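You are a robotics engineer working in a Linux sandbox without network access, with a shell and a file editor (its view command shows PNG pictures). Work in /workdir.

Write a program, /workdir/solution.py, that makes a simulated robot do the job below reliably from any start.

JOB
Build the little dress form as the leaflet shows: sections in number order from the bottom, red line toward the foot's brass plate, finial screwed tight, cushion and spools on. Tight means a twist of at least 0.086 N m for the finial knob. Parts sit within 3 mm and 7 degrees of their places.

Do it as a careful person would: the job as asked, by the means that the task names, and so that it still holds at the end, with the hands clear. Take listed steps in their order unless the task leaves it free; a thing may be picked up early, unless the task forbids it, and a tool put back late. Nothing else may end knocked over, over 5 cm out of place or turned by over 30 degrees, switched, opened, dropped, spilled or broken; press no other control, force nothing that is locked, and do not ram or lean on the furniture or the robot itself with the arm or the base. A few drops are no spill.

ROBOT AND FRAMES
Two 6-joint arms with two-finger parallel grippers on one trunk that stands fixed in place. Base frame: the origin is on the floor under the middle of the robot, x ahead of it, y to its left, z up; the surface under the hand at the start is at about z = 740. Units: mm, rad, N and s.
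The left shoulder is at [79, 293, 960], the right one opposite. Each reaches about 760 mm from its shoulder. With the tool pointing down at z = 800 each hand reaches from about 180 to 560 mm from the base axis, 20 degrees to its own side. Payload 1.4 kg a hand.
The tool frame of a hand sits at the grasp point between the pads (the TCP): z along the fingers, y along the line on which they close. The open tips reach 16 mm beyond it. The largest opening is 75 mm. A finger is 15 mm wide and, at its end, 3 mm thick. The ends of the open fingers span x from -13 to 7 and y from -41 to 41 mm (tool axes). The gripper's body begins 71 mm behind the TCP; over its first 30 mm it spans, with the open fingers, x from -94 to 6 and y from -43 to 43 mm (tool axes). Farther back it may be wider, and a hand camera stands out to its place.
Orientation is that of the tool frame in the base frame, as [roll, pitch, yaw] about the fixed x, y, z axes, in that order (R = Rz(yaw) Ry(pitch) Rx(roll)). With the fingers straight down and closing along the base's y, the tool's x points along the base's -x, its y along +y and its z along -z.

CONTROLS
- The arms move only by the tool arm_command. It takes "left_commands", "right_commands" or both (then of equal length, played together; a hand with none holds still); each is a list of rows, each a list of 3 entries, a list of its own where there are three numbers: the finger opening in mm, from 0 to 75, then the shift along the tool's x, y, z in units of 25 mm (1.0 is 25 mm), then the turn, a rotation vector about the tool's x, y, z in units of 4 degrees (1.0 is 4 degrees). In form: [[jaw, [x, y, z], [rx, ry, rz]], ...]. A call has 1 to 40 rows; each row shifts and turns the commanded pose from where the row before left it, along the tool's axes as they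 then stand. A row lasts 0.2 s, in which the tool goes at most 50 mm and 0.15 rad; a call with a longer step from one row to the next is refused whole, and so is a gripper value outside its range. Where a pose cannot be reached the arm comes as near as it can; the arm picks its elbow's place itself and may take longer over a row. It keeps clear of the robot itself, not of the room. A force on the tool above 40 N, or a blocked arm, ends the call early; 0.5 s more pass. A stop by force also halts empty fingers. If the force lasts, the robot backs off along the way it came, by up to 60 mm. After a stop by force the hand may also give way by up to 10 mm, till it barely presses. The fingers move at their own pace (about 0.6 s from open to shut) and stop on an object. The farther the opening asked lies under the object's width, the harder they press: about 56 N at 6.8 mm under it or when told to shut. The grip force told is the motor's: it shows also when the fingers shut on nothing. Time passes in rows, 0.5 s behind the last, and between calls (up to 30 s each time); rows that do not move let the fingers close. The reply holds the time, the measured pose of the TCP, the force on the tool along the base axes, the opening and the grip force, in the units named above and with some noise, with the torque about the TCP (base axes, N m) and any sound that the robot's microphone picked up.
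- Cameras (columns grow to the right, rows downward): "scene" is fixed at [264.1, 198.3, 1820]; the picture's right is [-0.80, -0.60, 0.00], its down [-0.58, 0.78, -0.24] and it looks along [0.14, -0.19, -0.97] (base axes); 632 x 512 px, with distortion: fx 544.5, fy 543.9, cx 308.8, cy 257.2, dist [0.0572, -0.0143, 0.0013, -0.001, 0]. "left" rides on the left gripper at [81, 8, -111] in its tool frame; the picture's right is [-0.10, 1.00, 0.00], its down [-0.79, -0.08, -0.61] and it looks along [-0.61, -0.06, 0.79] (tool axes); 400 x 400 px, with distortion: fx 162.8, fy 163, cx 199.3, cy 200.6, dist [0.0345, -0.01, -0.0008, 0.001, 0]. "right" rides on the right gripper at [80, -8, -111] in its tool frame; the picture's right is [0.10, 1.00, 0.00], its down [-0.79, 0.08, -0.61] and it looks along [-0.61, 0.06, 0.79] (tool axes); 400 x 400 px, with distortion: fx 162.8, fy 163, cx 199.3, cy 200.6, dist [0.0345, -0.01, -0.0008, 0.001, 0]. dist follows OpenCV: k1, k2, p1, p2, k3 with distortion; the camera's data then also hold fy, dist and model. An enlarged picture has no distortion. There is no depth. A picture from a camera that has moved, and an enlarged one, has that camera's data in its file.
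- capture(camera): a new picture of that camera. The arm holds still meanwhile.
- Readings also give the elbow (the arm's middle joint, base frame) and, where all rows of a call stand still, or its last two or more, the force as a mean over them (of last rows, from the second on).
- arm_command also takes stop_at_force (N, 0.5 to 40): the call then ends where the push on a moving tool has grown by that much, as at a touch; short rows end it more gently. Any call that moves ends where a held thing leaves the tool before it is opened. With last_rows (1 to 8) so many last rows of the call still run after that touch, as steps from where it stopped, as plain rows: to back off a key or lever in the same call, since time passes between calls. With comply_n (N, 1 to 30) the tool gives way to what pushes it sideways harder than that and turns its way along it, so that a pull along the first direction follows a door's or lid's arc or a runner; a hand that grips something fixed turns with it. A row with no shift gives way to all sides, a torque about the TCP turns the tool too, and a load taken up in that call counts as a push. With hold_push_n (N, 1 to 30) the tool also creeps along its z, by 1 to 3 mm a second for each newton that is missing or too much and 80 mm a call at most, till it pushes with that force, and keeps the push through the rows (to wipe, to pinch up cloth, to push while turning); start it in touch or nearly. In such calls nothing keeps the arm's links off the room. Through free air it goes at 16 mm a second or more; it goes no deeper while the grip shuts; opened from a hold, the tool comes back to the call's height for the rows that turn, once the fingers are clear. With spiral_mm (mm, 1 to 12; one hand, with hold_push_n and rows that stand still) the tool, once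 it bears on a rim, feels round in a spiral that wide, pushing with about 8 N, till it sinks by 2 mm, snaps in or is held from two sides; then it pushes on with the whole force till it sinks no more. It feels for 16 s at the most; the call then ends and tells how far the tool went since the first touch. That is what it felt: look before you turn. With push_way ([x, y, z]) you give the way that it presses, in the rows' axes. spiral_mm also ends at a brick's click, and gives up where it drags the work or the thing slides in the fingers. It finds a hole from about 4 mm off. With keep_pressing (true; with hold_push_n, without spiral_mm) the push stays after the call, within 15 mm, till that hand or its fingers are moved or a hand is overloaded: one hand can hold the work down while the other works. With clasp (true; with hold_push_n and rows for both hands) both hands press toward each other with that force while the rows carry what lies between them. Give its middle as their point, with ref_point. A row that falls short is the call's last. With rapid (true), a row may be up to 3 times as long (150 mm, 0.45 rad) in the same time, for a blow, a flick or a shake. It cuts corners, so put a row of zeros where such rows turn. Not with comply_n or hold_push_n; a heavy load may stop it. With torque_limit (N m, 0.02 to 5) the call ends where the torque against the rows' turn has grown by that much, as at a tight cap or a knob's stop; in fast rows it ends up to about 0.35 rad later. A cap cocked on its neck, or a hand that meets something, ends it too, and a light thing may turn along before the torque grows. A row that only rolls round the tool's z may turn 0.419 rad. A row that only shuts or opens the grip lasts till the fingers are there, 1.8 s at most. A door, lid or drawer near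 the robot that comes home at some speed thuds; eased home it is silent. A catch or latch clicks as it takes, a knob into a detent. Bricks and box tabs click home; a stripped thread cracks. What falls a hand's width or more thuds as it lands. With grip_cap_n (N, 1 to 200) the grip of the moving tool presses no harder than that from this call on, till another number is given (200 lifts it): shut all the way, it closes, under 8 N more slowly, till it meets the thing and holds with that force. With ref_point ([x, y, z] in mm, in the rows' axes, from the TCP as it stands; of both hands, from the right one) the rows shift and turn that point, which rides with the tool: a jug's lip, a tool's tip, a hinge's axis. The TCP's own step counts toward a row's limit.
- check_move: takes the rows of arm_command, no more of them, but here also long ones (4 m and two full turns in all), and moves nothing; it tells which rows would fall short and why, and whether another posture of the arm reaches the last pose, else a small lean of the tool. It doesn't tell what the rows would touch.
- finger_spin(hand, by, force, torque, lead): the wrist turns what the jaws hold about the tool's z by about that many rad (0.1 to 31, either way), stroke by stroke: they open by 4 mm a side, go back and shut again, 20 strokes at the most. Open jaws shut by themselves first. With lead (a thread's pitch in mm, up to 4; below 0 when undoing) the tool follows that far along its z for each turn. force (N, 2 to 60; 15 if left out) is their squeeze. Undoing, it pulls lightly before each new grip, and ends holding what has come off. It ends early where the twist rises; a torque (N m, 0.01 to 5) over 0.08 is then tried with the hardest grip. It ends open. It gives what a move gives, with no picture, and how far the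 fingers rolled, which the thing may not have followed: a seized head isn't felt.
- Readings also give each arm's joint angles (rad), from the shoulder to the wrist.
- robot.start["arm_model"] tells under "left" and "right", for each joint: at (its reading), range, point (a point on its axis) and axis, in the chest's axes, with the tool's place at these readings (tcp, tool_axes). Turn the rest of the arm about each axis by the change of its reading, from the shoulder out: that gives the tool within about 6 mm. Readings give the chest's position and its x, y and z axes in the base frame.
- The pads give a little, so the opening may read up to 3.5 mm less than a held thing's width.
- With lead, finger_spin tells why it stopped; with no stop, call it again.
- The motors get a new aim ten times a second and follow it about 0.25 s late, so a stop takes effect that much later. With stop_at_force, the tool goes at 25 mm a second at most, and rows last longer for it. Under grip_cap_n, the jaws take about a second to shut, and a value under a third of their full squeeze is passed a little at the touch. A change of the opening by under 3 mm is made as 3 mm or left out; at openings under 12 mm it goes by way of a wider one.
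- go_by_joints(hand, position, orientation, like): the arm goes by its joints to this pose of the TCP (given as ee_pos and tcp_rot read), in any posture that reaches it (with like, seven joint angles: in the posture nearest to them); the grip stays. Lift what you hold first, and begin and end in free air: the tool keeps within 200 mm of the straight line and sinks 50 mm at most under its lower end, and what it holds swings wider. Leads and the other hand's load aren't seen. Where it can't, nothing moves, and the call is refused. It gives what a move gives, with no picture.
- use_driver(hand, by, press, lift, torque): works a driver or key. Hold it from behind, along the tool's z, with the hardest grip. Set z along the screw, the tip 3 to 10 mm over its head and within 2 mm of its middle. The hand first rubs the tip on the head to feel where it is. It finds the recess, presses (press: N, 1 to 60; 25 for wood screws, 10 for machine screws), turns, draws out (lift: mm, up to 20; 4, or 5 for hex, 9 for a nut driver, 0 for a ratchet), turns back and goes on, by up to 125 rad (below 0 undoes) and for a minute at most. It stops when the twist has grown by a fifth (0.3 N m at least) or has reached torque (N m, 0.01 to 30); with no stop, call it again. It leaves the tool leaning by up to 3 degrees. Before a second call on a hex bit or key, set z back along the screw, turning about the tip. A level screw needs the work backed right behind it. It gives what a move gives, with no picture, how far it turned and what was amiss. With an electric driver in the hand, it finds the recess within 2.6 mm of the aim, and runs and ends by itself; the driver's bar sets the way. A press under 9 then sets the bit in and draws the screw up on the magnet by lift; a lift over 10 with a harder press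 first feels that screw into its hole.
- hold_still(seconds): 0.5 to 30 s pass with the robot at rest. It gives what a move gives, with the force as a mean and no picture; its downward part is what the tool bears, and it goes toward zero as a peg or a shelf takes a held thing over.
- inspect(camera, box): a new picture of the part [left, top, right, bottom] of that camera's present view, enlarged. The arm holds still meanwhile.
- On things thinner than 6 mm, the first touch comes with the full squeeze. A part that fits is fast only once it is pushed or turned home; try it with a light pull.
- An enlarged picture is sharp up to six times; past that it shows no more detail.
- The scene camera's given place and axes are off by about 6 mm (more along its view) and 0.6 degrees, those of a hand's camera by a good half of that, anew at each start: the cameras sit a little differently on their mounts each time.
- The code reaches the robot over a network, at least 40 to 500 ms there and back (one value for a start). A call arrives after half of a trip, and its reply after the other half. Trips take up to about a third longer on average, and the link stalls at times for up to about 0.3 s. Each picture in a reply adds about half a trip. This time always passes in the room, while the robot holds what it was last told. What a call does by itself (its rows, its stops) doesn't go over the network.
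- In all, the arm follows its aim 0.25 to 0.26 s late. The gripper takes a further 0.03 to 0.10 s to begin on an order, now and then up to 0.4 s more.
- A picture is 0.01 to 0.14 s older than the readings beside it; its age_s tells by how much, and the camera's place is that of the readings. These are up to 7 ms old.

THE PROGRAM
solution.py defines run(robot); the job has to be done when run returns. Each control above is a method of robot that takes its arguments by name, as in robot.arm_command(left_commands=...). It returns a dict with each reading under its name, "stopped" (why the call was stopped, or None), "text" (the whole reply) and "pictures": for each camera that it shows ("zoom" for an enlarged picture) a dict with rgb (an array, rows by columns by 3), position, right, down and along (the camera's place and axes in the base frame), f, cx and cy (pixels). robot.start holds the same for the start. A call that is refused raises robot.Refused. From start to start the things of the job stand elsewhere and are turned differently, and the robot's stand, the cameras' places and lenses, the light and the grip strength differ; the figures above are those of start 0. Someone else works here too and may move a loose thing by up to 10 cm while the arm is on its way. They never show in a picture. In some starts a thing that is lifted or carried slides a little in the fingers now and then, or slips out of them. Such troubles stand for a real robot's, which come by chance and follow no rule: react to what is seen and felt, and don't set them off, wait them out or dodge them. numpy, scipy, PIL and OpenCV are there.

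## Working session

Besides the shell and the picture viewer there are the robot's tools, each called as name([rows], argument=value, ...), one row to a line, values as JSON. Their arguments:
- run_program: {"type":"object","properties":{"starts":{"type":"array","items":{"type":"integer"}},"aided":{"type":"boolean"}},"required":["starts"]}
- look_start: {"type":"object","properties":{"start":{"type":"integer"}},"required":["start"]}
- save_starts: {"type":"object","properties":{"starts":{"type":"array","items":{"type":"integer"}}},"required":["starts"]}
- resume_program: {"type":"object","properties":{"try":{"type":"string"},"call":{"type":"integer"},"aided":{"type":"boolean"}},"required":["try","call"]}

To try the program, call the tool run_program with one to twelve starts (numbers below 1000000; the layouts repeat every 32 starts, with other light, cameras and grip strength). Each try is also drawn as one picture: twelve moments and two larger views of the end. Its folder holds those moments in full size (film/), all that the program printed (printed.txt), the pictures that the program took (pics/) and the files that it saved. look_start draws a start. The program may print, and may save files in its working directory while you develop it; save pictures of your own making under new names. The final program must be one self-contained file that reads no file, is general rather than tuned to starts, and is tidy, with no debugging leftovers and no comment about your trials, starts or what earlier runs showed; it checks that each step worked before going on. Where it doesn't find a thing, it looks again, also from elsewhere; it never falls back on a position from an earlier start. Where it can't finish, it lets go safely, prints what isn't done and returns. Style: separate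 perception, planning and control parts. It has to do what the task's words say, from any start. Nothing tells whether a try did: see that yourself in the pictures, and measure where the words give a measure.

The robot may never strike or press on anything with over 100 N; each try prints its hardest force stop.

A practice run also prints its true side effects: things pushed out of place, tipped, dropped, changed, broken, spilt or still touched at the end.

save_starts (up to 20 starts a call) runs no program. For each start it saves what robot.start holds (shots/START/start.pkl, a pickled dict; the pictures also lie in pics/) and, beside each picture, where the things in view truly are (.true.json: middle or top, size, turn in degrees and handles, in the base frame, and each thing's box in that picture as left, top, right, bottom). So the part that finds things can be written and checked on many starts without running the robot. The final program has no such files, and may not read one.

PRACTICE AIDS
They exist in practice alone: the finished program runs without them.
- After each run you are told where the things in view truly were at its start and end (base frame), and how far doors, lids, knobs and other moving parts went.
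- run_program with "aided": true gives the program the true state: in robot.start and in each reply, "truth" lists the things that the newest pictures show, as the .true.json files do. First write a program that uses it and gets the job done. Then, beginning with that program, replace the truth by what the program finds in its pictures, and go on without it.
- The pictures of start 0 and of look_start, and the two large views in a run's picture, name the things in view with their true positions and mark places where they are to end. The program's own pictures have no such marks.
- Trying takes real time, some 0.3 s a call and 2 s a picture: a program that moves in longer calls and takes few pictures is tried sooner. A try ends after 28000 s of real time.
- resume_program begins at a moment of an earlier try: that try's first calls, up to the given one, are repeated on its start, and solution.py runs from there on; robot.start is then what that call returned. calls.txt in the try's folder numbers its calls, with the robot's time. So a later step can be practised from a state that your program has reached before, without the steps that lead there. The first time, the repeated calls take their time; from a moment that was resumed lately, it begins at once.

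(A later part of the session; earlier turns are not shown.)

run_program(starts=[344,345,346,347,353,356,358,360,361,363,365,366])

```text
start 344: the program ran to its end; ended at 2050 s after 989 calls; force stops 0; side effects: none; picture: runs/047_start344/film.png
truly, at the start (base frame, mm): iron foot middle [466.0, 18.0, 763.0], turned -107.0 degrees; pin cushion ring middle [634.0, 24.0, 750.0], turned -152.0 degrees; turned pole middle [323.0, 117.0, 786.0], turned 41.0 degrees; hem board middle [321.0, 212.0, 753.0], turned 132.0 degrees; hem section middle [445.0, -254.0, 754.0], turned 85.0 degrees; hip section middle [633.0, 158.0, 754.0], turned 49.0 degrees; seat section middle [318.0, -196.0, 754.0], turned -60.0 degrees; belly section middle [489.0, 351.0, 754.0], turned -173.0 degrees; waist section middle [424.0, -367.0, 755.0], turned 19.0 degrees; rib section middle [334.0, 401.0, 754.0], turned -176.0 degrees; bust section middle [610.0, -96.0, 754.0], turned 127.0 degrees; shoulder section middle [503.0, 204.0, 763.0], turned -52.0 degrees; neck piece middle [664.0, -259.0, 749.0], turned 119.0 degrees; short thread spool middle [608.0, -199.0, 756.0], turned -36.0 degrees; short thread spool middle [508.0, -384.0, 756.0], turned -167.0 degrees; finial knob middle [555.0, -259.0, 754.0], turned -126.0 degrees
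truly, at the end (base frame, mm): iron foot middle [338.0, -1.0, 763.0], turned -90.0 degrees; pin cushion ring middle [338.0, 0.0, 762.0], turned 120.0 degrees; hem board middle [337.0, -1.0, 847.0], turned 88.0 degrees; hem section middle [331.0, 258.0, 755.0], turned 63.0 degrees; hip section middle [576.0, 436.0, 754.0], turned 36.0 degrees; seat section middle [318.0, -196.0, 754.0], turned -60.0 degrees; belly section middle [476.0, 357.0, 755.0], turned 88.0 degrees; waist section middle [410.0, -423.0, 755.0], turned -119.0 degrees; rib section middle [360.0, 377.0, 755.0], turned 94.0 degrees; bust section middle [553.0, -120.0, 754.0], turned 179.0 degrees; shoulder section middle [503.0, 204.0, 763.0], turned -52.0 degrees; neck piece middle [664.0, -259.0, 749.0], turned 119.0 degrees; short thread spool middle [339.0, 62.0, 768.0], turned -9.0 degrees; short thread spool middle [338.0, -63.0, 768.0], turned -114.0 degrees; finial knob middle [555.0, -259.0, 754.0], turned -126.0 degrees; pearl middle [388.0, 547.0, 750.0], turned -90.0 degrees
Setback: stopped in row 6 (right hand): the held thing left the tool; the commanded pose is now the measured one
Setback: stopped in row 21 (left hand): the held thing left the tool; the commanded pose is now the measured one
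Setback: stopped in row 4 (left hand): the held thing left the tool; the commanded pose is now the measured one
Setback: the section 1 won't go on
Setback: the section 1 won't go on
Setback: the section 1 won't go on
Setback: the section 1 won't go on
Setback: the section 1 won't go on
Setback: the section 1 won't go on
Setback: the section 1 doesn't sit right
Setback: the section 1 won't go on
Not finished: not on the form: section 1, section 2, section 3, section 4, section 5, section 6, section 7, shoulder, neck, finial.

start 345: the program ran to its end; ended at 1820 s after 976 calls; force stops 0; side effects: none; picture: runs/047_start345/film.png
truly, at the start (base frame, mm): iron foot middle [547.0, -136.0, 763.0], turned -89.0 degrees; pin cushion ring middle [525.0, 82.0, 750.0], turned 22.0 degrees; turned pole middle [593.0, -12.0, 786.0], turned 119.0 degrees; hem board middle [392.0, -119.0, 753.0], turned 133.0 degrees; hem section middle [535.0, -449.0, 755.0], turned 174.0 degrees; hip section middle [381.0, -5.0, 754.0], turned 86.0 degrees; seat section middle [308.0, -260.0, 754.0], turned -93.0 degrees; belly section middle [488.0, 268.0, 754.0], turned -17.0 degrees; waist section middle [724.0, -514.0, 754.0], turned -38.0 degrees; rib section middle [365.0, 152.0, 754.0], turned -18.0 degrees; bust section middle [702.0, -148.0, 754.0], turned 23.0 degrees; shoulder section middle [687.0, -15.0, 763.0], turned 120.0 degrees; neck piece middle [515.0, -274.0, 749.0], turned 111.0 degrees; short thread spool middle [570.0, -257.0, 756.0], turned 165.0 degrees; short thread spool middle [689.0, -301.0, 756.0], turned 36.0 degrees; finial knob middle [393.0, -313.0, 754.0], turned 158.0 degrees
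truly, at the end (base frame, mm): iron foot middle [343.0, -2.0, 763.0], turned -91.0 degrees; pin cushion ring middle [343.0, 0.0, 762.0], turned -20.0 degrees; turned pole middle [343.0, -1.0, 800.0], turned 179.0 degrees; hem board middle [345.0, -1.0, 847.0], turned -91.0 degrees; hem section middle [346.0, -1.0, 866.0], turned -91.0 degrees; hip section middle [346.0, -1.0, 887.0], turned -92.0 degrees; seat section middle [345.0, -1.0, 908.0], turned -92.0 degrees; belly section middle [344.0, 0.0, 929.0], turned -91.0 degrees; waist section middle [343.0, 0.0, 950.0], turned -91.0 degrees; rib section middle [339.0, -1.0, 971.0], turned -91.0 degrees; bust section middle [339.0, -1.0, 992.0], turned -91.0 degrees; shoulder section middle [342.0, -1.0, 1022.0], turned -91.0 degrees; neck piece middle [344.0, -1.0, 1028.0], turned -173.0 degrees; short thread spool middle [344.0, 61.0, 768.0], turned -147.0 degrees; short thread spool middle [342.0, -64.0, 768.0], turned 52.0 degrees; finial knob middle [343.0, -1.0, 1051.0], turned -108.0 degrees
The dress form is built and its finial is tight.

start 346: the program ran to its end; ended at 2006 s after 1041 calls; force stops 0; side effects: none; picture: runs/047_start346/film.png
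truly, at the start (base frame, mm): iron foot middle [557.0, -107.0, 763.0], turned -96.0 degrees; pin cushion ring middle [674.0, 44.0, 750.0], turned 167.0 degrees; turned pole middle [743.0, 70.0, 786.0], turned -180.0 degrees; hem board middle [389.0, -125.0, 753.0], turned 6.0 degrees; hem section middle [546.0, -273.0, 754.0], turned 135.0 degrees; hip section middle [423.0, -12.0, 754.0], turned -101.0 degrees; seat section middle [395.0, -219.0, 754.0], turned -178.0 degrees; belly section middle [493.0, 205.0, 754.0], turned -3.0 degrees; waist section middle [579.0, -537.0, 754.0], turned 97.0 degrees; rib section middle [355.0, 214.0, 754.0], turned 43.0 degrees; bust section middle [688.0, -204.0, 754.0], turned 69.0 degrees; shoulder section middle [523.0, 72.0, 763.0], turned 121.0 degrees; neck piece middle [505.0, -460.0, 749.0], turned -29.0 degrees; short thread spool middle [565.0, -361.0, 756.0], turned 16.0 degrees; short thread spool middle [340.0, -427.0, 756.0], turned -178.0 degrees; finial knob middle [397.0, -424.0, 754.0], turned 49.0 degrees
truly, at the end (base frame, mm): iron foot middle [380.0, -1.0, 763.0], turned -90.0 degrees; pin cushion ring middle [381.0, 0.0, 762.0], turned 104.0 degrees; turned pole middle [381.0, 0.0, 800.0], turned 90.0 degrees; hem board middle [382.0, 0.0, 847.0], turned -91.0 degrees; hem section middle [383.0, 0.0, 866.0], turned -91.0 degrees; hip section middle [383.0, 0.0, 887.0], turned -92.0 degrees; seat section middle [383.0, 0.0, 908.0], turned -92.0 degrees; belly section middle [382.0, 1.0, 929.0], turned -92.0 degrees; waist section middle [380.0, 1.0, 950.0], turned -91.0 degrees; rib section middle [376.0, 1.0, 971.0], turned -91.0 degrees; bust section middle [376.0, 1.0, 992.0], turned -90.0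 degrees; shoulder section middle [380.0, 0.0, 1022.0], turned -90.0 degrees; neck piece middle [381.0, 0.0, 1028.0], turned 32.0 degrees; short thread spool middle [381.0, 61.0, 768.0], turned 22.0 degrees; short thread spool middle [381.0, -63.0, 768.0], turned -102.0 degrees; finial knob middle [381.0, 0.0, 1051.0], turned 132.0 degrees
Setback: stopped in row 4 (right hand): the arm was blocked; the commanded pose is now the measured one
Setback: the blue spool isn't where it was
Setback: the fingers didn't close on the pole
The dress form is built and its finial is tight.

start 347: the program ran to its end; ended at 1619 s after 965 calls; force stops 0; side effects: none; picture: runs/047_start347/film.png
truly, at the start (base frame, mm): iron foot middle [509.0, -124.0, 763.0], turned -95.0 degrees; pin cushion ring middle [346.0, 174.0, 750.0], turned 146.0 degrees; turned pole middle [515.0, 46.0, 786.0], turned -40.0 degrees; hem board middle [360.0, -187.0, 753.0], turned 11.0 degrees; hem section middle [377.0, -477.0, 754.0], turned -157.0 degrees; hip section middle [324.0, -12.0, 754.0], turned -162.0 degrees; seat section middle [577.0, -438.0, 755.0], turned 130.0 degrees; belly section middle [308.0, 314.0, 754.0], turned -85.0 degrees; waist section middle [562.0, -325.0, 754.0], turned -84.0 degrees; rib section middle [452.0, 221.0, 754.0], turned -77.0 degrees; bust section middle [473.0, -284.0, 754.0], turned 72.0 degrees; shoulder section middle [467.0, 115.0, 763.0], turned -167.0 degrees; neck piece middle [596.0, 5.0, 749.0], turned 45.0 degrees; short thread spool middle [691.0, -352.0, 756.0], turned -150.0 degrees; short thread spool middle [516.0, -529.0, 756.0], turned -104.0 degrees; finial knob middle [352.0, -342.0, 754.0],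 turned 72.0 degrees
truly, at the end (base frame, mm): iron foot middle [338.0, -4.0, 763.0], turned -90.0 degrees; pin cushion ring middle [338.0, -4.0, 762.0], turned 93.0 degrees; turned pole middle [339.0, -4.0, 800.0], turned -90.0 degrees; hem board middle [340.0, -4.0, 847.0], turned -89.0 degrees; hem section middle [341.0, -4.0, 866.0], turned -90.0 degrees; hip section middle [341.0, -4.0, 887.0], turned -90.0 degrees; seat section middle [341.0, -4.0, 908.0], turned -90.0 degrees; belly section middle [339.0, -3.0, 929.0], turned -90.0 degrees; waist section middle [337.0, -3.0, 950.0], turned -90.0 degrees; rib section middle [333.0, -4.0, 971.0], turned -90.0 degrees; bust section middle [333.0, -4.0, 992.0], turned -90.0 degrees; shoulder section middle [337.0, -4.0, 1022.0], turned -90.0 degrees; neck piece middle [338.0, -4.0, 1028.0], turned -16.0 degrees; short thread spool middle [338.0, 57.0, 768.0], turned -117.0 degrees; short thread spool middle [338.0, -66.0, 768.0], turned -30.0 degrees; finial knob middle [338.0, -4.0, 1051.0], turned 177.0 degrees
Setback: stopped in row 4 (right hand): the held thing left the tool; the commanded pose is now the measured one
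Setback: the section 1 isn't in the hand as it should be
The dress form is built and its finial is tight.

start 353: the program ran to its end; ended at 1740 s after 981 calls; force stops 0; side effects: none; picture: runs/047_start353/film.png
truly, at the start (base frame, mm): iron foot middle [609.0, -149.0, 763.0], turned -173.0 degrees; pin cushion ring middle [666.0, 395.0, 750.0], turned -152.0 degrees; turned pole middle [309.0, 117.0, 786.0], turned 61.0 degrees; hem board middle [391.0, 45.0, 753.0], turned 49.0 degrees; hem section middle [485.0, -311.0, 754.0], turned -156.0 degrees; hip section middle [384.0, 262.0, 754.0], turned 8.0 degrees; seat section middle [308.0, -133.0, 754.0], turned 125.0 degrees; belly section middle [589.0, 114.0, 754.0], turned -83.0 degrees; waist section middle [305.0, -264.0, 754.0], turned 180.0 degrees; rib section middle [365.0, 391.0, 754.0], turned 29.0 degrees; bust section middle [427.0, -146.0, 754.0], turned -118.0 degrees; shoulder section middle [551.0, 8.0, 763.0], turned -107.0 degrees; neck piece middle [580.0, 242.0, 749.0], turned 171.0 degrees; short thread spool middle [718.0, -345.0, 756.0], turned -53.0 degrees; short thread spool middle [351.0, -348.0, 756.0], turned -46.0 degrees; finial knob middle [397.0, -51.0, 754.0], turned 73.0 degrees
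truly, at the end (base frame, mm): iron foot middle [347.0, -3.0, 763.0], turned -90.0 degrees; pin cushion ring middle [347.0, -1.0, 762.0], turned 137.0 degrees; turned pole middle [347.0, -3.0, 800.0], turned 0.0 degrees; hem board middle [348.0, -2.0, 847.0], turned -90.0 degrees; hem section middle [349.0, -2.0, 866.0], turned -90.0 degrees; hip section middle [349.0, -2.0, 887.0], turned -91.0 degrees; seat section middle [349.0, -2.0, 908.0], turned -90.0 degrees; belly section middle [347.0, -2.0, 929.0], turned -91.0 degrees; waist section middle [346.0, -2.0, 950.0], turned -90.0 degrees; rib section middle [343.0, -2.0, 971.0], turned -90.0 degrees; bust section middle [343.0, -3.0, 992.0], turned -91.0 degrees; shoulder section middle [347.0, -3.0, 1022.0], turned -90.0 degrees; neck piece middle [348.0, -3.0, 1028.0], turned 47.0 degrees; short thread spool middle [347.0, 58.0, 768.0], turned 10.0 degrees; short thread spool middle [347.0, -65.0, 768.0], turned 31.0 degrees; finial knob middle [348.0, -3.0, 1051.0], turned 118.0 degrees
Setback: the cushion won't go on
The dress form is built and its finial is tight.

start 356: the program ran to its end; ended at 1937 s after 981 calls; force stops 0; side effects: none; picture: runs/047_start356/film.png
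truly, at the start (base frame, mm): iron foot middle [496.0, -53.0, 763.0], turned -90.0 degrees; pin cushion ring middle [607.0, 116.0, 750.0], turned 28.0 degrees; turned pole middle [281.0, 185.0, 786.0], turned 132.0 degrees; hem board middle [360.0, -90.0, 753.0], turned 150.0 degrees; hem section middle [318.0, -449.0, 754.0], turned -45.0 degrees; hip section middle [272.0, 112.0, 754.0], turned -10.0 degrees; seat section middle [341.0, -322.0, 755.0], turned 10.0 degrees; belly section middle [426.0, 251.0, 754.0], turned -43.0 degrees; waist section middle [263.0, -53.0, 754.0], turned -100.0 degrees; rib section middle [311.0, 263.0, 754.0], turned -80.0 degrees; bust section middle [451.0, -262.0, 754.0], turned -125.0 degrees; shoulder section middle [497.0, 105.0, 763.0], turned -40.0 degrees; neck piece middle [631.0, -250.0, 749.0], turned 51.0 degrees; short thread spool middle [438.0, -373.0, 756.0], turned -44.0 degrees; short thread spool middle [569.0, -437.0, 756.0], turned 176.0 degrees; finial knob middle [330.0, -237.0, 754.0], turned -110.0 degrees
truly, at the end (base frame, mm): iron foot middle [350.0, -4.0, 763.0], turned -90.0 degrees; pin cushion ring middle [350.0, -3.0, 762.0], turned -34.0 degrees; turned pole middle [350.0, -4.0, 800.0], turned 90.0 degrees; hem board middle [351.0, -4.0, 847.0], turned -90.0 degrees; hem section middle [352.0, -5.0, 866.0], turned -90.0 degrees; hip section middle [352.0, -5.0, 887.0], turned -91.0 degrees; seat section middle [351.0, -5.0, 908.0], turned -91.0 degrees; belly section middle [350.0, -5.0, 929.0], turned -91.0 degrees; waist section middle [348.0, -5.0, 950.0], turned -91.0 degrees; rib section middle [344.0, -4.0, 971.0], turned -91.0 degrees; bust section middle [344.0, -4.0, 992.0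], turned -90.0 degrees; shoulder section middle [348.0, -4.0, 1022.0], turned -90.0 degrees; neck piece middle [349.0, -4.0, 1028.0], turned 101.0 degrees; short thread spool middle [351.0, 59.0, 768.0], turned 14.0 degrees; short thread spool middle [350.0, -66.0, 768.0], turned -120.0 degrees; finial knob middle [349.0, -4.0, 1051.0], turned -71.0 degrees
Setback: the section 4 isn't where it was
The dress form is built and its finial is tight.

start 358: the program ran to its end; ended at 1914 s after 955 calls; force stops 0; side effects: none; picture: runs/047_start358/film.png
truly, at the start (base frame, mm): iron foot middle [484.0, 47.0, 763.0], turned -82.0 degrees; pin cushion ring middle [456.0, 192.0, 750.0], turned -105.0 degrees; turned pole middle [487.0, 324.0, 786.0], turned -176.0 degrees; hem board middle [357.0, -8.0, 753.0], turned -111.0 degrees; hem section middle [560.0, -379.0, 754.0], turned -111.0 degrees; hip section middle [321.0, 162.0, 754.0], turned -115.0 degrees; seat section middle [369.0, -105.0, 754.0], turned 174.0 degrees; belly section middle [393.0, 452.0, 754.0], turned -155.0 degrees; waist section middle [407.0, -291.0, 755.0], turned -44.0 degrees; rib section middle [325.0, 305.0, 754.0], turned -131.0 degrees; bust section middle [497.0, -110.0, 754.0], turned -75.0 degrees; shoulder section middle [622.0, 129.0, 763.0], turned -110.0 degrees; neck piece middle [463.0, -195.0, 749.0], turned -109.0 degrees; short thread spool middle [609.0, 34.0, 756.0], turned -61.0 degrees; short thread spool middle [677.0, -73.0, 756.0], turned 60.0 degrees; finial knob middle [647.0, -196.0, 754.0], turned -114.0 degrees
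truly, at the end (base frame, mm): iron foot middle [343.0, -5.0, 763.0], turned -91.0 degrees; pin cushion ring middle [342.0, -5.0, 762.0], turned -167.0 degrees; turned pole middle [344.0, -5.0, 800.0], turned 89.0 degrees; hem board middle [345.0, -5.0, 847.0], turned -90.0 degrees; hem section middle [346.0, -5.0, 866.0], turned -90.0 degrees; hip section middle [346.0, -5.0, 887.0], turned -91.0 degrees; seat section middle [346.0, -5.0, 908.0], turned -91.0 degrees; belly section middle [344.0, -6.0, 929.0], turned -91.0 degrees; waist section middle [343.0, -5.0, 950.0], turned -91.0 degrees; rib section middle [340.0, -5.0, 971.0], turned -91.0 degrees; bust section middle [339.0, -5.0, 992.0], turned -91.0 degrees; shoulder section middle [343.0, -6.0, 1022.0], turned -91.0 degrees; neck piece middle [344.0, -6.0, 1028.0], turned -71.0 degrees; short thread spool middle [344.0, 57.0, 768.0], turned -78.0 degrees; finial knob middle [344.0, -6.0, 1051.0], turned -64.0 degrees; pearl middle [388.0, 547.0, 750.0], turned -90.0 degrees
Setback: the blue spool doesn't sit right
Setback: the section 5 doesn't sit right
The dress form is built and its finial is tight.

start 360: the program ran to its end; ended at 1732 s after 1022 calls; force stops 0; side effects: none; picture: runs/047_start360/film.png
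truly, at the start (base frame, mm): iron foot middle [517.0, -151.0, 763.0], turned 156.0 degrees; pin cushion ring middle [320.0, 30.0, 750.0], turned 74.0 degrees; turned pole middle [443.0, 152.0, 786.0], turned -176.0 degrees; hem board middle [328.0, -79.0, 753.0], turned 42.0 degrees; hem section middle [574.0, -488.0, 754.0], turned 82.0 degrees; hip section middle [276.0, 153.0, 754.0], turned -143.0 degrees; seat section middle [300.0, -200.0, 754.0], turned -60.0 degrees; belly section middle [455.0, 276.0, 754.0], turned 37.0 degrees; waist section middle [346.0, -363.0, 755.0], turned -103.0 degrees; rib section middle [648.0, 193.0, 754.0], turned 157.0 degrees; bust section middle [515.0, -354.0, 754.0], turned 149.0 degrees; shoulder section middle [449.0, 31.0, 763.0], turned -135.0 degrees; neck piece middle [545.0, -16.0, 749.0], turned -146.0 degrees; short thread spool middle [249.0, -452.0, 756.0], turned -173.0 degrees; short thread spool middle [489.0, -457.0, 756.0], turned 76.0 degrees; finial knob middle [645.0, -382.0, 754.0], turned -177.0 degrees
truly, at the end (base frame, mm): iron foot middle [350.0, 6.0, 763.0], turned -90.0 degrees; pin cushion ring middle [351.0, 4.0, 762.0], turned 135.0 degrees; turned pole middle [350.0, 6.0, 800.0], turned 90.0 degrees; hem board middle [352.0, 6.0, 847.0], turned -90.0 degrees; hem section middle [353.0, 6.0, 866.0], turned -90.0 degrees; hip section middle [353.0, 6.0, 887.0], turned -91.0 degrees; seat section middle [352.0, 6.0, 908.0], turned -91.0 degrees; belly section middle [351.0, 6.0, 929.0], turned -91.0 degrees; waist section middle [349.0, 6.0, 950.0], turned -90.0 degrees; rib section middle [346.0, 6.0, 971.0], turned -90.0 degrees; bust section middle [346.0, 6.0, 992.0], turned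 -90.0 degrees; shoulder section middle [349.0, 5.0, 1022.0], turned -90.0 degrees; neck piece middle [350.0, 5.0, 1028.0], turned -125.0 degrees; short thread spool middle [350.0, 67.0, 768.0], turned -20.0 degrees; short thread spool middle [351.0, -57.0, 768.0], turned 148.0 degrees; finial knob middle [350.0, 5.0, 1051.0], turned -155.0 degrees
Setback: the section 1 isn't where it was
The dress form is built and its finial is tight.

start 361: the program ran to its end; ended at 1766 s after 966 calls; force stops 0; side effects: none; picture: runs/047_start361/film.png
truly, at the start (base frame, mm): iron foot middle [527.0, 38.0, 763.0], turned -175.0 degrees; pin cushion ring middle [625.0, 310.0, 750.0], turned 11.0 degrees; turned pole middle [265.0, 274.0, 786.0], turned 161.0 degrees; hem board middle [335.0, 34.0, 753.0], turned -77.0 degrees; hem section middle [462.0, -272.0, 755.0], turned -91.0 degrees; hip section middle [276.0, 183.0, 754.0], turned 131.0 degrees; seat section middle [291.0, -62.0, 754.0], turned -175.0 degrees; belly section middle [364.0, 420.0, 754.0], turned 68.0 degrees; waist section middle [516.0, -76.0, 755.0], turned -164.0 degrees; rib section middle [446.0, 336.0, 754.0], turned -89.0 degrees; bust section middle [392.0, -144.0, 754.0], turned -91.0 degrees; shoulder section middle [477.0, 187.0, 763.0], turned 120.0 degrees; neck piece middle [270.0, -178.0, 749.0], turned 109.0 degrees; short thread spool middle [311.0, -271.0, 756.0], turned -25.0 degrees; short thread spool middle [592.0, -114.0, 756.0], turned 116.0 degrees; finial knob middle [405.0, -6.0, 754.0], turned -3.0 degrees
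truly, at the end (base frame, mm): iron foot middle [344.0, 0.0, 763.0], turned -92.0 degrees; pin cushion ring middle [344.0, 2.0, 762.0], turned -48.0 degrees; turned pole middle [345.0, 1.0, 800.0], turned 178.0 degrees; hem board middle [346.0, 1.0, 847.0], turned -92.0 degrees; hem section middle [347.0, 1.0, 866.0], turned -92.0 degrees; hip section middle [347.0, 1.0, 887.0], turned -92.0 degrees; seat section middle [347.0, 1.0, 908.0], turned -92.0 degrees; belly section middle [345.0, 1.0, 929.0], turned -93.0 degrees; waist section middle [344.0, 2.0, 950.0], turned -92.0 degrees; rib section middle [340.0, 2.0, 971.0], turned -92.0 degrees; bust section middle [340.0, 1.0, 992.0], turned -92.0 degrees; shoulder section middle [343.0, 1.0, 1022.0], turned -92.0 degrees; neck piece middle [344.0, 1.0, 1028.0], turned 129.0 degrees; short thread spool middle [347.0, 62.0, 768.0], turned -17.0 degrees; short thread spool middle [343.0, -62.0, 768.0], turned 132.0 degrees; finial knob middle [344.0, 1.0, 1051.0], turned 11.0 degrees
The dress form is built and its finial is tight.

start 363: the program ran to its end; ended at 1772 s after 985 calls; force stops 0; side effects: none; picture: runs/047_start363/film.png
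truly, at the start (base frame, mm): iron foot middle [556.0, -71.0, 763.0], turned -179.0 degrees; pin cushion ring middle [595.0, 123.0, 750.0], turned 93.0 degrees; turned pole middle [681.0, 29.0, 786.0], turned 15.0 degrees; hem board middle [498.0, -233.0, 753.0], turned -3.0 degrees; hem section middle [668.0, -385.0, 755.0], turned 175.0 degrees; hip section middle [320.0, 108.0, 754.0], turned -168.0 degrees; seat section middle [383.0, -252.0, 755.0], turned -162.0 degrees; belly section middle [420.0, 206.0, 754.0], turned -1.0 degrees; waist section middle [395.0, -435.0, 754.0], turned -116.0 degrees; rib section middle [306.0, 233.0, 754.0], turned 79.0 degrees; bust section middle [556.0, -333.0, 754.0], turned -3.0 degrees; shoulder section middle [460.0, 105.0, 763.0], turned -103.0 degrees; neck piece middle [396.0, -35.0, 749.0], turned -152.0 degrees; short thread spool middle [393.0, -101.0, 756.0], turned 65.0 degrees; short thread spool middle [665.0, -202.0, 756.0], turned 91.0 degrees; finial knob middle [585.0, 31.0, 754.0], turned 19.0 degrees
truly, at the end (base frame, mm): iron foot middle [349.0, 8.0, 763.0], turned -89.0 degrees; pin cushion ring middle [348.0, 9.0, 762.0], turned 62.0 degrees; turned pole middle [349.0, 8.0, 800.0], turned 91.0 degrees; hem board middle [350.0, 8.0, 847.0], turned -89.0 degrees; hem section middle [351.0, 9.0, 866.0], turned -89.0 degrees; hip section middle [352.0, 9.0, 887.0], turned -90.0 degrees; seat section middle [351.0, 9.0, 908.0], turned -89.0 degrees; belly section middle [350.0, 10.0, 929.0], turned -90.0 degrees; waist section middle [349.0, 9.0, 950.0], turned -90.0 degrees; rib section middle [345.0, 10.0, 971.0], turned -90.0 degrees; bust section middle [345.0, 9.0, 992.0], turned -89.0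 degrees; shoulder section middle [348.0, 9.0, 1022.0], turned -89.0 degrees; neck piece middle [350.0, 9.0, 1028.0], turned -123.0 degrees; short thread spool middle [349.0, 70.0, 768.0], turned 60.0 degrees; short thread spool middle [348.0, -54.0, 768.0], turned 102.0 degrees; finial knob middle [349.0, 9.0, 1051.0], turned 30.0 degrees
The dress form is built and its finial is tight.

start 365: the program ran to its end; ended at 1963 s after 1004 calls; force stops 0; side effects: none; picture: runs/047_start365/film.png
truly, at the start (base frame, mm): iron foot middle [524.0, 93.0, 763.0], turned -80.0 degrees; pin cushion ring middle [654.0, 275.0, 750.0], turned -40.0 degrees; turned pole middle [554.0, 300.0, 786.0], turned 107.0 degrees; hem board middle [365.0, 89.0, 753.0], turned -114.0 degrees; hem section middle [647.0, -125.0, 755.0], turned 150.0 degrees; hip section middle [351.0, 229.0, 754.0], turned 42.0 degrees; seat section middle [448.0, -153.0, 754.0], turned 96.0 degrees; belly section middle [612.0, 503.0, 754.0], turned 174.0 degrees; waist section middle [438.0, -276.0, 754.0], turned -107.0 degrees; rib section middle [464.0, 255.0, 754.0], turned 158.0 degrees; bust section middle [710.0, 30.0, 754.0], turned 66.0 degrees; shoulder section middle [667.0, 135.0, 763.0], turned -168.0 degrees; neck piece middle [418.0, -39.0, 749.0], turned 97.0 degrees; short thread spool middle [354.0, -167.0, 756.0], turned 132.0 degrees; short thread spool middle [635.0, 20.0, 756.0], turned 80.0 degrees; finial knob middle [612.0, -228.0, 754.0], turned 167.0 degrees
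truly, at the end (base frame, mm): iron foot middle [343.0, 7.0, 763.0], turned -90.0 degrees; pin cushion ring middle [343.0, 8.0, 762.0], turned -133.0 degrees; turned pole middle [343.0, 7.0, 800.0], turned 0.0 degrees; hem board middle [344.0, 7.0, 847.0], turned -89.0 degrees; hem section middle [345.0, 7.0, 866.0], turned -90.0 degrees; hip section middle [345.0, 7.0, 887.0], turned -90.0 degrees; seat section middle [345.0, 8.0, 908.0], turned -90.0 degrees; belly section middle [344.0, 7.0, 929.0], turned -90.0 degrees; waist section middle [342.0, 7.0, 950.0], turned -90.0 degrees; rib section middle [338.0, 7.0, 971.0], turned -90.0 degrees; bust section middle [338.0, 6.0, 992.0], turned -89.0 degrees; shoulder section middle [342.0, 6.0, 1022.0], turned -89.0 degrees; neck piece middle [343.0, 5.0, 1028.0], turned 102.0 degrees; short thread spool middle [343.0, 68.0, 768.0], turned 165.0 degrees; short thread spool middle [343.0, -55.0, 768.0], turned 48.0 degrees; finial knob middle [343.0, 6.0, 1051.0], turned -121.0 degrees
The dress form is built and its finial is tight.

start 366: the program ran to its end; ended at 1818 s after 1036 calls; force stops 0; side effects: none; picture: runs/047_start366/film.png
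truly, at the start (base frame, mm): iron foot middle [565.0, -91.0, 763.0], turned -85.0 degrees; pin cushion ring middle [709.0, 20.0, 750.0], turned 130.0 degrees; turned pole middle [701.0, -64.0, 786.0], turned 27.0 degrees; hem board middle [392.0, 5.0, 753.0], turned -146.0 degrees; hem section middle [651.0, -505.0, 754.0], turned 38.0 degrees; hip section middle [408.0, -108.0, 754.0], turned 14.0 degrees; seat section middle [409.0, -219.0, 754.0], turned 25.0 degrees; belly section middle [530.0, 296.0, 754.0], turned -25.0 degrees; waist section middle [344.0, -436.0, 754.0], turned -35.0 degrees; rib section middle [373.0, 225.0, 754.0], turned -125.0 degrees; bust section middle [664.0, -263.0, 754.0], turned -40.0 degrees; shoulder section middle [487.0, 102.0, 763.0], turned 168.0 degrees; neck piece middle [636.0, -412.0, 749.0], turned -24.0 degrees; short thread spool middle [445.0, -327.0, 756.0], turned 73.0 degrees; short thread spool middle [550.0, -300.0, 756.0], turned -135.0 degrees; finial knob middle [319.0, -235.0, 754.0], turned 41.0 degrees
truly, at the end (base frame, mm): iron foot middle [334.0, -2.0, 763.0], turned -90.0 degrees; pin cushion ring middle [334.0, -1.0, 762.0], turned 56.0 degrees; turned pole middle [334.0, -2.0, 800.0], turned 90.0 degrees; hem board middle [335.0, -2.0, 847.0], turned -90.0 degrees; hem section middle [336.0, -1.0, 866.0], turned -90.0 degrees; hip section middle [337.0, -1.0, 887.0], turned -89.0 degrees; seat section middle [336.0, -1.0, 908.0], turned -90.0 degrees; belly section middle [335.0, -1.0, 929.0], turned -90.0 degrees; waist section middle [333.0, -1.0, 950.0], turned -90.0 degrees; rib section middle [330.0, 0.0, 971.0], turned -90.0 degrees; bust section middle [330.0, -1.0, 992.0], turned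 -90.0 degrees; shoulder section middle [334.0, -1.0, 1022.0], turned -90.0 degrees; neck piece middle [336.0, -1.0, 1028.0], turned 93.0 degrees; short thread spool middle [333.0, 59.0, 768.0], turned 142.0 degrees; short thread spool middle [334.0, -65.0, 768.0], turned -92.0 degrees; finial knob middle [335.0, -1.0, 1051.0], turned 41.0 degrees
The dress form is built and its finial is tight.
```

```bash
cd /workdir; grep -n "hem board\|SETBACK\|DROPPED" runs/047_start344/log.txt | grep -v "identify" | cut -c1-150 | awk -F: '$1>0' | head -100 | grep -v "measure hem board q=0.[7-9].*True" | head -60
```

```text
253:[c159 p70 t237] SETBACK stopped in row 6 (right hand): the held thing left the tool; the commanded pose is now the measured one 
254:[c160 p70 t238] DROPPED foot 
288:[c190 p79 t296] ===== make_handy hem board 
289:[c190 p79 t296] plan hem board fit None inf None None 
290:[c190 p79 t296] plan hem board lift left 6.04 0.38 0.00 
291:[c190 p79 t296] plan hem board slide None inf None None 
299:[c199 p82 t317] gripped hem board gap 55.60 width 56.00 force [-0.3  0.8  3.1] moved [2.  0.4 1.4] 
301:[c201 p83 t319] lifted hem board gap 55.60 force [ 0.7 -0.5 -1.7] moved [-0.5 -0.2  0.9 -0.2  0.4  0.1] 
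350:[c254 p100 t425] ===== make_handy hem board 
351:[c254 p100 t425] plan hem board fit left 2.93 0.25 0.00 
399:[c295 p112 t512] measure hem board q=0.39 n=9 px=3.71 False 1.67  chi=1
428:[c320 p118 t565] SETBACK stopped in row 21 (left hand): the held thing left the tool; the commanded pose is now the measured one 
429:[c321 p118 t566] DROPPED section 2 
556:[c446 p158 t837] ===== add hem board 
557:[c446 p158 t837] plan hem board fit left 2.93 0.25 0.00 
566:[c455 p161 t855] gripped hem board gap 55.40 width 56.00 force [-1.7  0.3  0.6] moved [-0.   0.9  0.3] 
568:[c457 p162 t857] lifted hem board gap 55.40 force [ 0.5  0.4 -1.2] moved [-0.   0.2  0.7 -0.   0.  -0. ] 
570:[c458 p162 t860] SETBACK stopped in row 4 (left hand): the held thing left the tool; the commanded pose is now the measured one 
574:[c462 p164 t864] measure hem board q=0.09 n=27 px=0.25 False 5.93  chi=1
575:[c462 p164 t864] measure hem board q=0.11 n=22 px=0.25 False 17.74  chi=1
576:[c462 p164 t864] measure hem board q=0.12 n=30 px=0.25 False 41.37  chi=1
577:[c462 p164 t864] measure hem board q=0.09 n=27 px=0.25 False 5.93  chi=1
583:[c474 p166 t895] measure hem board q=0.15 n=57 px=0.27 False 4.11  chi=2
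584:[c474 p166 t895] measure hem board q=0.17 n=49 px=0.27 False 10.24  chi=2
585:[c474 p166 t895] measure hem board q=0.68 n=205 px=0.27 True 23.33  chi=15
586:[c474 p166 t895] ===== add hem board 
587:[c474 p166 t895] plan hem board fit left 2.14 0.49 0.00 
588:[c477 p167 t900] measure hem board q=0.61 n=241 px=0.27 True 3.40  chi=3
591:[c481 p169 t908] measure hem board q=0.64 n=251 px=0.23 True 1.59  chi=4
594:[c483 p169 t912] gripped hem board gap 55.10 width 56.00 force [ 0.3 -1.2  1.3] moved [ 0.3 -0.9  0.7] 
595:[c485 p170 t914] measure hem board q=0.64 n=245 px=0.23 True 4.18  chi=0
596:[c485 p170 t914] lifted hem board gap 55.10 force [ 0.4 -0.1 -1.7] moved [-0.9  0.5  0.4 -0.4  0.1  0.1] 
597:[c489 p171 t927] measure hem board q=0.63 n=231 px=0.23 True 2.99  chi=0
598:[c490 p172 t927] measure hem board q=0.62 n=231 px=0.25 True 1.08  chi=0
600:[c492 p173 t933] measure hem board q=0.65 n=235 px=0.22 True 1.06  chi=0
603:[c494 p174 t937] measure hem board q=0.64 n=233 px=0.22 True 1.05  chi=0
606:[c496 p175 t942] measure hem board q=0.67 n=243 px=0.22 True 1.05  chi=0
609:[c498 p176 t946] measure hem board q=0.65 n=234 px=0.22 True 1.05  chi=0
613:[c501 p177 t954] measure hem board q=0.69 n=250 px=0.20 True 1.05  chi=0
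616:[c505 p178 t958] measure hem board q=0.65 n=243 px=0.20 True 2.71  chi=4
635:[c524 p184 t998] measure hem board q=0.65 n=133 px=0.34 True 2.89  chi=4
637:[c526 p185 t1004] measure hem board q=0.55 n=105 px=0.29 True 1.06  chi=7
640:[c528 p186 t1008] measure hem board q=0.60 n=116 px=0.28 True 0.86  chi=5
643:[c530 p187 t1013] measure hem board q=0.60 n=116 px=0.29 True 0.81  chi=1
650:[c535 p188 t1029] measure hem board q=0.60 n=109 px=0.26 True 0.92  chi=9
653:[c538 p189 t1037] measure hem board q=0.61 n=120 px=0.28 True 1.08  chi=4
656:[c540 p190 t1041] measure hem board q=0.61 n=121 px=0.28 True 0.81  chi=1
663:[c545 p191 t1057] measure hem board q=0.61 n=113 px=0.25 True 0.90  chi=28
666:[c548 p192 t1064] measure hem board q=0.58 n=112 px=0.27 True 1.07  chi=9
669:[c550 p193 t1069] measure hem board q=0.63 n=128 px=0.27 True 0.81  chi=6
672:[c552 p194 t1074] measure hem board q=0.64 n=127 px=0.27 True 0.80  chi=1
678:[c557 p195 t1090] measure hem board q=0.53 n=101 px=0.25 True 0.88  chi=7
680:[c558 p195 t1092] SETBACK the section 1 won't go on 
716:[c588 p206 t1138] measure hem board q=0.69 n=194 px=0.32 True 2.76  chi=2
718:[c590 p207 t1144] measure hem board q=0.63 n=134 px=0.26 True 1.04  chi=2
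721:[c592 p208 t1148] measure hem board q=0.61 n=131 px=0.27 True 0.80  chi=1
728:[c597 p209 t1165] measure hem board q=0.52 n=97 px=0.23 True 0.90  chi=21
731:[c600 p210 t1172] measure hem board q=0.49 n=109 px=0.25 True 1.07  chi=7
734:[c602 p211 t1177] measure hem board q=0.52 n=119 px=0.25 True 0.80  chi=2
741:[c607 p212 t1193] measure hem board q=0.46 n=97 px=0.23 True 0.93  chi=10
```

```bash
cd /workdir; sed -n 175,351p src/e_eyes.py
```

```text
        peaks = (depth == ndimage.maximum_filter(depth, 15)) & (depth > 6.5) & (depth < 80)
        peaks &= (share(shown, 30) > 0.97) & (share(bare | known, 110) > 0.35 * share(shown, 110))
        peaks &= (abs(MAP_POINTS[..., 0] - 510) < 320) & (abs(MAP_POINTS[..., 1]) < 660)
        found = zip(MAP_POINTS[peaks] + UP * 10, depth[peaks])
        return sorted(found, key=lambda item: (item[1] < 18, norm(item[0] - camera[:3, 3])))

    def candidates(self, colouring, spot):
        """For each kind of part, the best rated place in which it stands over a spot, with its turns there."""
        camera, rated = self.belief.camera(self.side), []
        for name, shape in SHAPES.items():
            ray = spot - camera[:3, 3]
            base = spot + ray / ray[2] * (TABLE + shape.centre[2] - spot[2])
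            plain = name in ROUND or name == "pole"
            yaws = [0.0] if plain else np.arange(6) * math.pi / 6
            steps = np.linspace(-0.28, 0.28, 9) * shape.size
            poses = np.array([standing(base[0], base[1], yaw) for yaw in yaws]).repeat(81, 0)
            poses[:, :2, 3] += np.tile(list(itertools.product(steps, steps)), (len(yaws), 1))
            poses = inv(camera) @ poses
            start = poses[colouring.rate(shape, poses).argmax()]
            doubt = np.diag([0.04 * shape.size] * 2 + [0, 0, 0, 0.2 * (not plain)]) ** 2
            seen, rating = colouring.climb(shape, start, doubt, 60, 3)
            turns = [0, 0.52, 1.05] if name == "pole" else [0] if plain else [0, math.pi]
            rated.append((rating, name, [camera @ seen @ pose(rz(turn)) for turn in turns]))
        return sorted(rated, key=lambda item: -item[0])

    def tumbles(self, colouring, name, spot, reach):
        """For each way in which a dropped part may lie or lean, its best rated pose on whatever is round a spot."""
        shape, random, camera = SHAPES[name], np.random.default_rng(0), self.belief.camera(self.side)
        ground, count, rated = relief(self.belief), int(300 + 100 * (reach / shape.size) ** 2), []
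        for rest, yaw in itertools.product([np.eye(3)] + FALLS[name], np.arange(6) * math.tau / 6):
            leans = random.normal(size=(count, 3)) * random.choice([0.02, 0.3], (count, 1)) * [1, 1, 0]
            yaws = np.outer(yaw + random.uniform(-0.55, 0.55, count), UP)
            poses = np.tile(np.eye(4), (count, 1, 1))
            poses[:, :3, :3] = (Rotation.from_rotvec(leans) * Rotation.from_rotvec(yaws)).as_matrix() @ rest
            poses[:, :3, 3] = spot + random.normal(size=(count, 3)) * reach / 2 - poses[:, :3, :3] @ shape.centre
            poses[:, 2, 3] -= hovering(shape, poses, ground)
            poses = inv(camera) @ poses
            start = poses[colouring.rate(shape, poses).argmax()]
            lever = adjoint(shift(*shape.centre)) * ([0.05 * shape.size] * 3 + [0.2] * 3)
            seen, rating = colouring.climb(shape, start, lever @ lever.T, 120, 5)
            rated.append((rating, name, [camera @ seen]))
        return sorted(rated, key=lambda item: -item[0])

    def fits(self, view, rated, spread):
        """For the well rated poses of parts: how well the edges fit, the name and the sighting; the best first."""
        others, fits = self.hand_solids() + self.part_solids(), [(0.0, None, None)]
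        for rating, name, poses in rated:
            if rating <= max(0.55 * rated[0][0], 0):
                break
            for T in poses:
                trial = copy.deepcopy(self.belief)
                trial.put(name, T, spread)
                seen, slopes = trial.expect(self.side, name)
                on_felt = carry(T, SHAPES[name].middle)[2] < TABLE + 60
                sighting = Sighting(view, SHAPES[name], seen, trial.doubt(slopes), others, on_felt, 5.0)
                fits.append((sighting.quality + 0.2 * sighting.marked, name, sighting))
        note("identify", [(*fit, 0) for fit in sorted(fits[1:], key=lambda fit: -fit[0])])
        return sorted(fits, key=lambda fit: -fit[0])

    def identify(self, spot, half_width, wanted):
        """Looks closely at a spot, and takes a wanted part that is there into the belief; tells whether it did."""
        reach = 105 if half_width > 36 else 66 if half_width > 16 or self.belief.lost else 55
        view = self.zoom(around(spot, reach), 0)
        colouring = Colouring(view, self.felt, self.hand_solids() + self.part_solids())
        note("spot", spot, half_width)
        fit, name, sighting = self.fits(view, self.candidates(colouring, spot)[:5], on_table(20, 0.3))[0]
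        if name not in wanted or sighting.quality < (0.5 if name in ("cushion", "foot") else 0.6):
            fit = 0.0
        if fit < 0.85 and any(self.hunt(view, lost, spot, reach / 2, fit + 0.05) for lost in wanted & self.belief.lost):
            return True
        return fit > 0 and self.adopt(name, sighting)

    def hunt(self, view, name, spot, reach, least=0.0):
        """Seeks a lost part in any attitude round a spot; tells whether it is now in the belief."""
        colouring = Colouring(view, self.felt, self.hand_solids(), self.part_solids())
        for fit, _, sighting in self.fits(view, self.tumbles(colouring, name, spot, reach)[:10], TUMBLED):
            if fit <= max(least, 0.55):
                break
            suited = np.divide(*colouring.cover(SHAPES[name], sighting.pose[None]))[0]
            afloat = hovering(SHAPES[name], self.belief.camera(self.side) @ sighting.pose, relief(self.belief))
            note("hunt", name, fit, sighting, float(suited), float(afloat))
            if fit + suited > 1.22 and abs(afloat) < 15:
                return self.adopt(name, sighting, lean_allowed=True)
        return False

    def adopt(self, name, sighting, lean_allowed=False):
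        """Takes a newly seen part into the belief: on the table, unless it is clearly above that."""
        camera, shape = self.belief.camera(self.side), SHAPES[name]
        T = camera @ sighting.pose
        level = lean(T) < 0.1 or not lean_allowed
        rest = shape.resting(rz(heading(T)) if level else T[:3, :3])
        ray = T[:3, 3] - camera[:3, 3]
        rest[:3, 3] = camera[:3, 3] + ray * (TABLE + rest[2, 3] - camera[2, 3]) / ray[2]
        if lean_allowed and T[2, 3] > rest[2, 3] + 8:
            self.belief.put(name, T, TUMBLED)
        else:
            self.belief.put(name, rest, on_table(30, 0.3) + FALLEN * (not level))
        if not self.belief.absorb(self.side, name, sighting, 40.0 if lean_allowed else 20.0):
            self.belief.forget(name)
        return name in self.belief.poses

    def confirm(self, name, spread):
        """Looks for a part where it is believed to be, and then farther and farther round there.

        A held part may stand before anything, so at last a fainter outline will do for it.
        """
        view = self.zoom(carry(self.belief.where(name), SHAPES[name].vertices), 16)
        looks = [(1, 0.5), (3, 0.55), (7, 0.6)] + [(1, 0.38)] * (name in self.belief.holder)
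        return any(self.measure(view, name, least, spread * scale) for scale, least in looks)

    def vacated(self, view, name):
        """The share of a part's believed place that shows bare felt."""
        points = carry(self.belief.expect(self.side, name)[0], SHAPES[name].patches)
        colours = sample(view.image, view.project(points)[None])
        return felt_share(colour_features(colours) - self.felt).mean()

    def sweep(self, fixed=(), for_chart=False):
        """Takes a whole picture, checks the parts in it that aren't fixed, and names the things that are new."""
        view = self.glance()
        self.learn_felt(view)
        if for_chart:
            self.records.append((view, self.arm.q, self.belief.pushed[self.side], self.arm.gap))
        for name in sorted(self.belief.poses, key=lambda name: -SHAPES[name].size):
            if name in fixed or name in self.belief.holder or self.in_sight(name) < (0.6 if name == "foot" else 0.9):
                continue
            if not self.measure(view, name) and self.vacated(view, name) > 0.25:
                if not self.confirm(name, on_table(2.5, 0.07)):
                    note("GONE", name)
                    self.belief.forget(name)
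        seen_here = []
        while wanted := set(SHAPES) - set(self.belief.poses) - set(fixed):
            spots = [(spot, width) for spot, width in self.strangers(view)
                     if all(norm(spot - other) > 25 for other in seen_here)
                     and sum(norm(spot - other) < 30 for other in self.tried) < 2]
            if not spots:
                break
            seen_here.append(spots[0][0])
            if not self.identify(*spots[0], wanted):
                self.tried.append(spots[0][0])
        if "foot" in self.belief.poses and self.in_sight("foot") > 0.7:
            spot = self.belief.where("foot")[:3, 3] + UP * 20
            for name in self.belief.lost - set(fixed):
                self.hunt(self.zoom(around(spot, 115), 0), name, spot, 85)


def chart_table(eyes, belief):
    """From the pictures kept for it: the mask of the table top, and points on all things that aren't parts."""
    levels = [4, 14, 26, 42, 62, 90, 130, 180, 250]
    clear = np.zeros((len(levels), *MAP_POINTS.shape[:2]), bool)
    foreign = np.zeros(MAP_POINTS.shape[:2], bool)
    watched = foreign.copy()
    for eye in eyes:
        for view, q, pushed, gap in eye.records:
            camera, hand = belief.hand(eye.side, q, pushed) @ belief.mount(eye.side), eye.hand_solids(gap)
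            parts = [(SHAPES[name], inv(camera) @ T) for name, T in belief.poses.items()]
            for level, height in enumerate(levels[:-1]):
                shown, bare, known = eye.table_masks(view, camera, height, hand, parts, 3)
                clear[level] |= bare
                if level == 0:
                    foreign |= shown & ~bare & ~known
                    watched |= shown
    clear[-1] = True
    labels = ndimage.label(ndimage.binary_opening(clear[0], iterations=2))[0]
    top = hull_of(labels == np.bincount(labels[labels > 0]).argmax())
    taken = np.zeros(top.shape, np.uint8)
    for name, T in belief.poses.items():
        cells = np.column_stack(cells_of(carry(T, SHAPES[name].vertices))[::-1])
        cv2.fillConvexPoly(taken, cv2.convexHull(cells.astype(np.int32)), 1)
    blocked = (foreign | ~watched) & ~clear[0] & ~ndimage.binary_dilation(taken, iterations=6)
    blocked = ndimage.binary_opening(blocked & (ndimage.binary_erosion(top, iterations=4) | (MAP_POINTS[..., 0] > 480)))
    heights = np.array(levels)[clear.argmax(0)] * blocked
    points = []
    for height in range(4, 250, 8):
        solid = heights > height
        rim = solid & ~(ndimage.binary_erosion(solid, border_value=1) & (heights > height + 8))
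        points.append(MAP_POINTS[rim][::2 if height < 60 else 5] + UP * height)
    return top & ~blocked, np.vstack(points)
```

```bash
cd /workdir; sed -n 568,590p runs/047_start344/log.txt | cut -c1-170; python3 tmp/last.py 047/344:162:8; sed -n 1,269p src/c_vision.py | sed -n '/^class Sighting/,/^class /p' | head -110
```

```text
[c457 p162 t857] lifted hem board gap 55.40 force [ 0.5  0.4 -1.2] moved [-0.   0.2  0.7 -0.   0.  -0. ] 
[c458 p162 t860] STOPPED arm_command stopped in row 4 (left hand): the held thing left the tool; the commanded pose is now the measured one 
[c458 p162 t860] SETBACK stopped in row 4 (left hand): the held thing left the tool; the commanded pose is now the measured one 
[c461 p163 t864] measure section 2 q=0.92 n=111 px=1.38 True 1.51  chi=1
[c461 p163 t864] measure section 6 q=0.64 n=36 px=1.52 True 0.85  chi=0
[c461 p163 t864] measure section 4 q=0.72 n=21 px=1.70 True 0.75  chi=1
[c462 p164 t864] measure hem board q=0.09 n=27 px=0.25 False 5.93  chi=1
[c462 p164 t864] measure hem board q=0.11 n=22 px=0.25 False 17.74  chi=1
[c462 p164 t864] measure hem board q=0.12 n=30 px=0.25 False 41.37  chi=1
[c462 p164 t864] measure hem board q=0.09 n=27 px=0.25 False 5.93  chi=1
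[c465 p165 t873] measure section 2 q=0.94 n=97 px=1.28 True 1.47  chi=2
[c466 p165 t878] settle [-2.4 -1.6 -4. ] 
[c467 p165 t882] settle [-1.8 -1.1 -3.3] 
[c468 p165 t887] settle [-1.2 -3.9 -3.8] 
[c471 p165 t892] down [ -1.8  -1.6 -13.9] [-2.8 -1.2 14.3] 
[c474 p166 t895] measure hem board q=0.15 n=57 px=0.27 False 4.11  chi=2
[c474 p166 t895] measure hem board q=0.17 n=49 px=0.27 False 10.24  chi=2
[c474 p166 t895] measure hem board q=0.68 n=205 px=0.27 True 23.33  chi=15
[c474 p166 t895] ===== add hem board 
[c474 p166 t895] plan hem board fit left 2.14 0.49 0.00 
[c477 p167 t900] measure hem board q=0.61 n=241 px=0.27 True 3.40  chi=3
[c478 p168 t900] measure section 2 q=0.87 n=169 px=0.86 True 1.35  chi=1
[c479 p168 t906] settle [-0.1  1.3 -0.1] 
class Sighting:
    """A shape fitted to a picture: its pose in the camera, how well it fits, and what the picture tells of it."""

    def __init__(self, view, shape, guess, doubt, others, on_felt, slack, start=None):
        """The guess has the covariance doubt; the edges are sought up to slack mm from the start."""
        self.shape, self.pose = shape, guess if start is None else start
        self.quality = self.support = self.marked = 0.0
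        self.pixel = pixel = max(carry(guess, shape.middle)[2], 30) / view.focal[0]
        trust = np.linalg.inv(doubt + np.diag([0.01] * 3 + [1e-6] * 3))
        coarse = max(slack / pixel / 5, 1)
        for factor, reach in ((coarse, 5), (coarse, 3), (coarse ** 0.5, 3), (1, 2)):
            outline = Outline(view.shrunk(factor), shape, self.pose, others, reach, on_felt)
            if len(outline.points) < 12:
                return
            for scale in (reach / 2, reach / 4, 0.6):
                errors, slopes = outline.errors(self.pose)
                weights = outline.strength / (1 + (errors / scale) ** 2) ** 2
                weighted = slopes.T * weights / (0.25 * max(1, weights.sum() / 80))
                self.information, pull = weighted @ slopes, weighted @ errors
                step = np.linalg.solve(self.information + trust, pull + trust @ twist(inv(self.pose) @ guess))
                self.pose, self.pull = self.pose @ nudge(step), pull - self.information @ step
        close = abs(outline.errors(self.pose)[0]) < max(0.7, shape.tolerance / pixel)
        met = close * np.minimum(2 * outline.strength, 1)
        self.support = outline.contrast @ met
        self.quality = self.support / outline.contrast.sum()
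        marks = np.isin(outline.sides, [MATERIAL["red"], MATERIAL["brass"]]).any(0)
        self.marked = met[marks].sum() / (marks.sum() + 1)
        self.outline = outline  # dev

    def measurement(self, expected):
        """The twist from an expected pose to the seen one, and its covariance."""
        noise = np.linalg.inv(self.information + np.diag([1e-4] * 3 + [1e-1] * 3))
        middle = carry(self.pose, self.shape.middle)
        ray = middle @ self.pose[:3, :3]
        relative = 0.5 * self.pixel / self.shape.size
        bias = np.diag([(0.2 * self.pixel + 0.04) ** 2] * 3 + [(1.5 * relative + 0.002) ** 2] * 3)
        bias[:3, :3] += np.outer(ray, ray) * (relative + 0.001) ** 2
        lever = adjoint(shift(*self.shape.middle))
        return twist(inv(expected) @ self.pose) + noise @ self.pull, noise + lever @ bias @ lever.T


def felt_share(features):
    """How surely each pixel is felt, from its colour features next to the felt's. Shade is warmer than full light."""
    tint = features[..., 1:] - np.clip(-features[..., :1], 0, 1) * np.float32([0.09, -0.2])
    return 1 / (1 + np.exp(np.clip((norm(tint, axis=-1) - 0.19) / 0.025, -20, 20)))


def hull_of(mask):
    """The convex hull of a mask without its specks."""
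    points = cv2.findNonZero(ndimage.binary_opening(mask, iterations=2).astype(np.uint8))
    hull = np.zeros(mask.shape, np.uint8)
    return (hull if points is None else cv2.fillConvexPoly(hull, cv2.convexHull(points), 1)) > 0


class Colouring:
```

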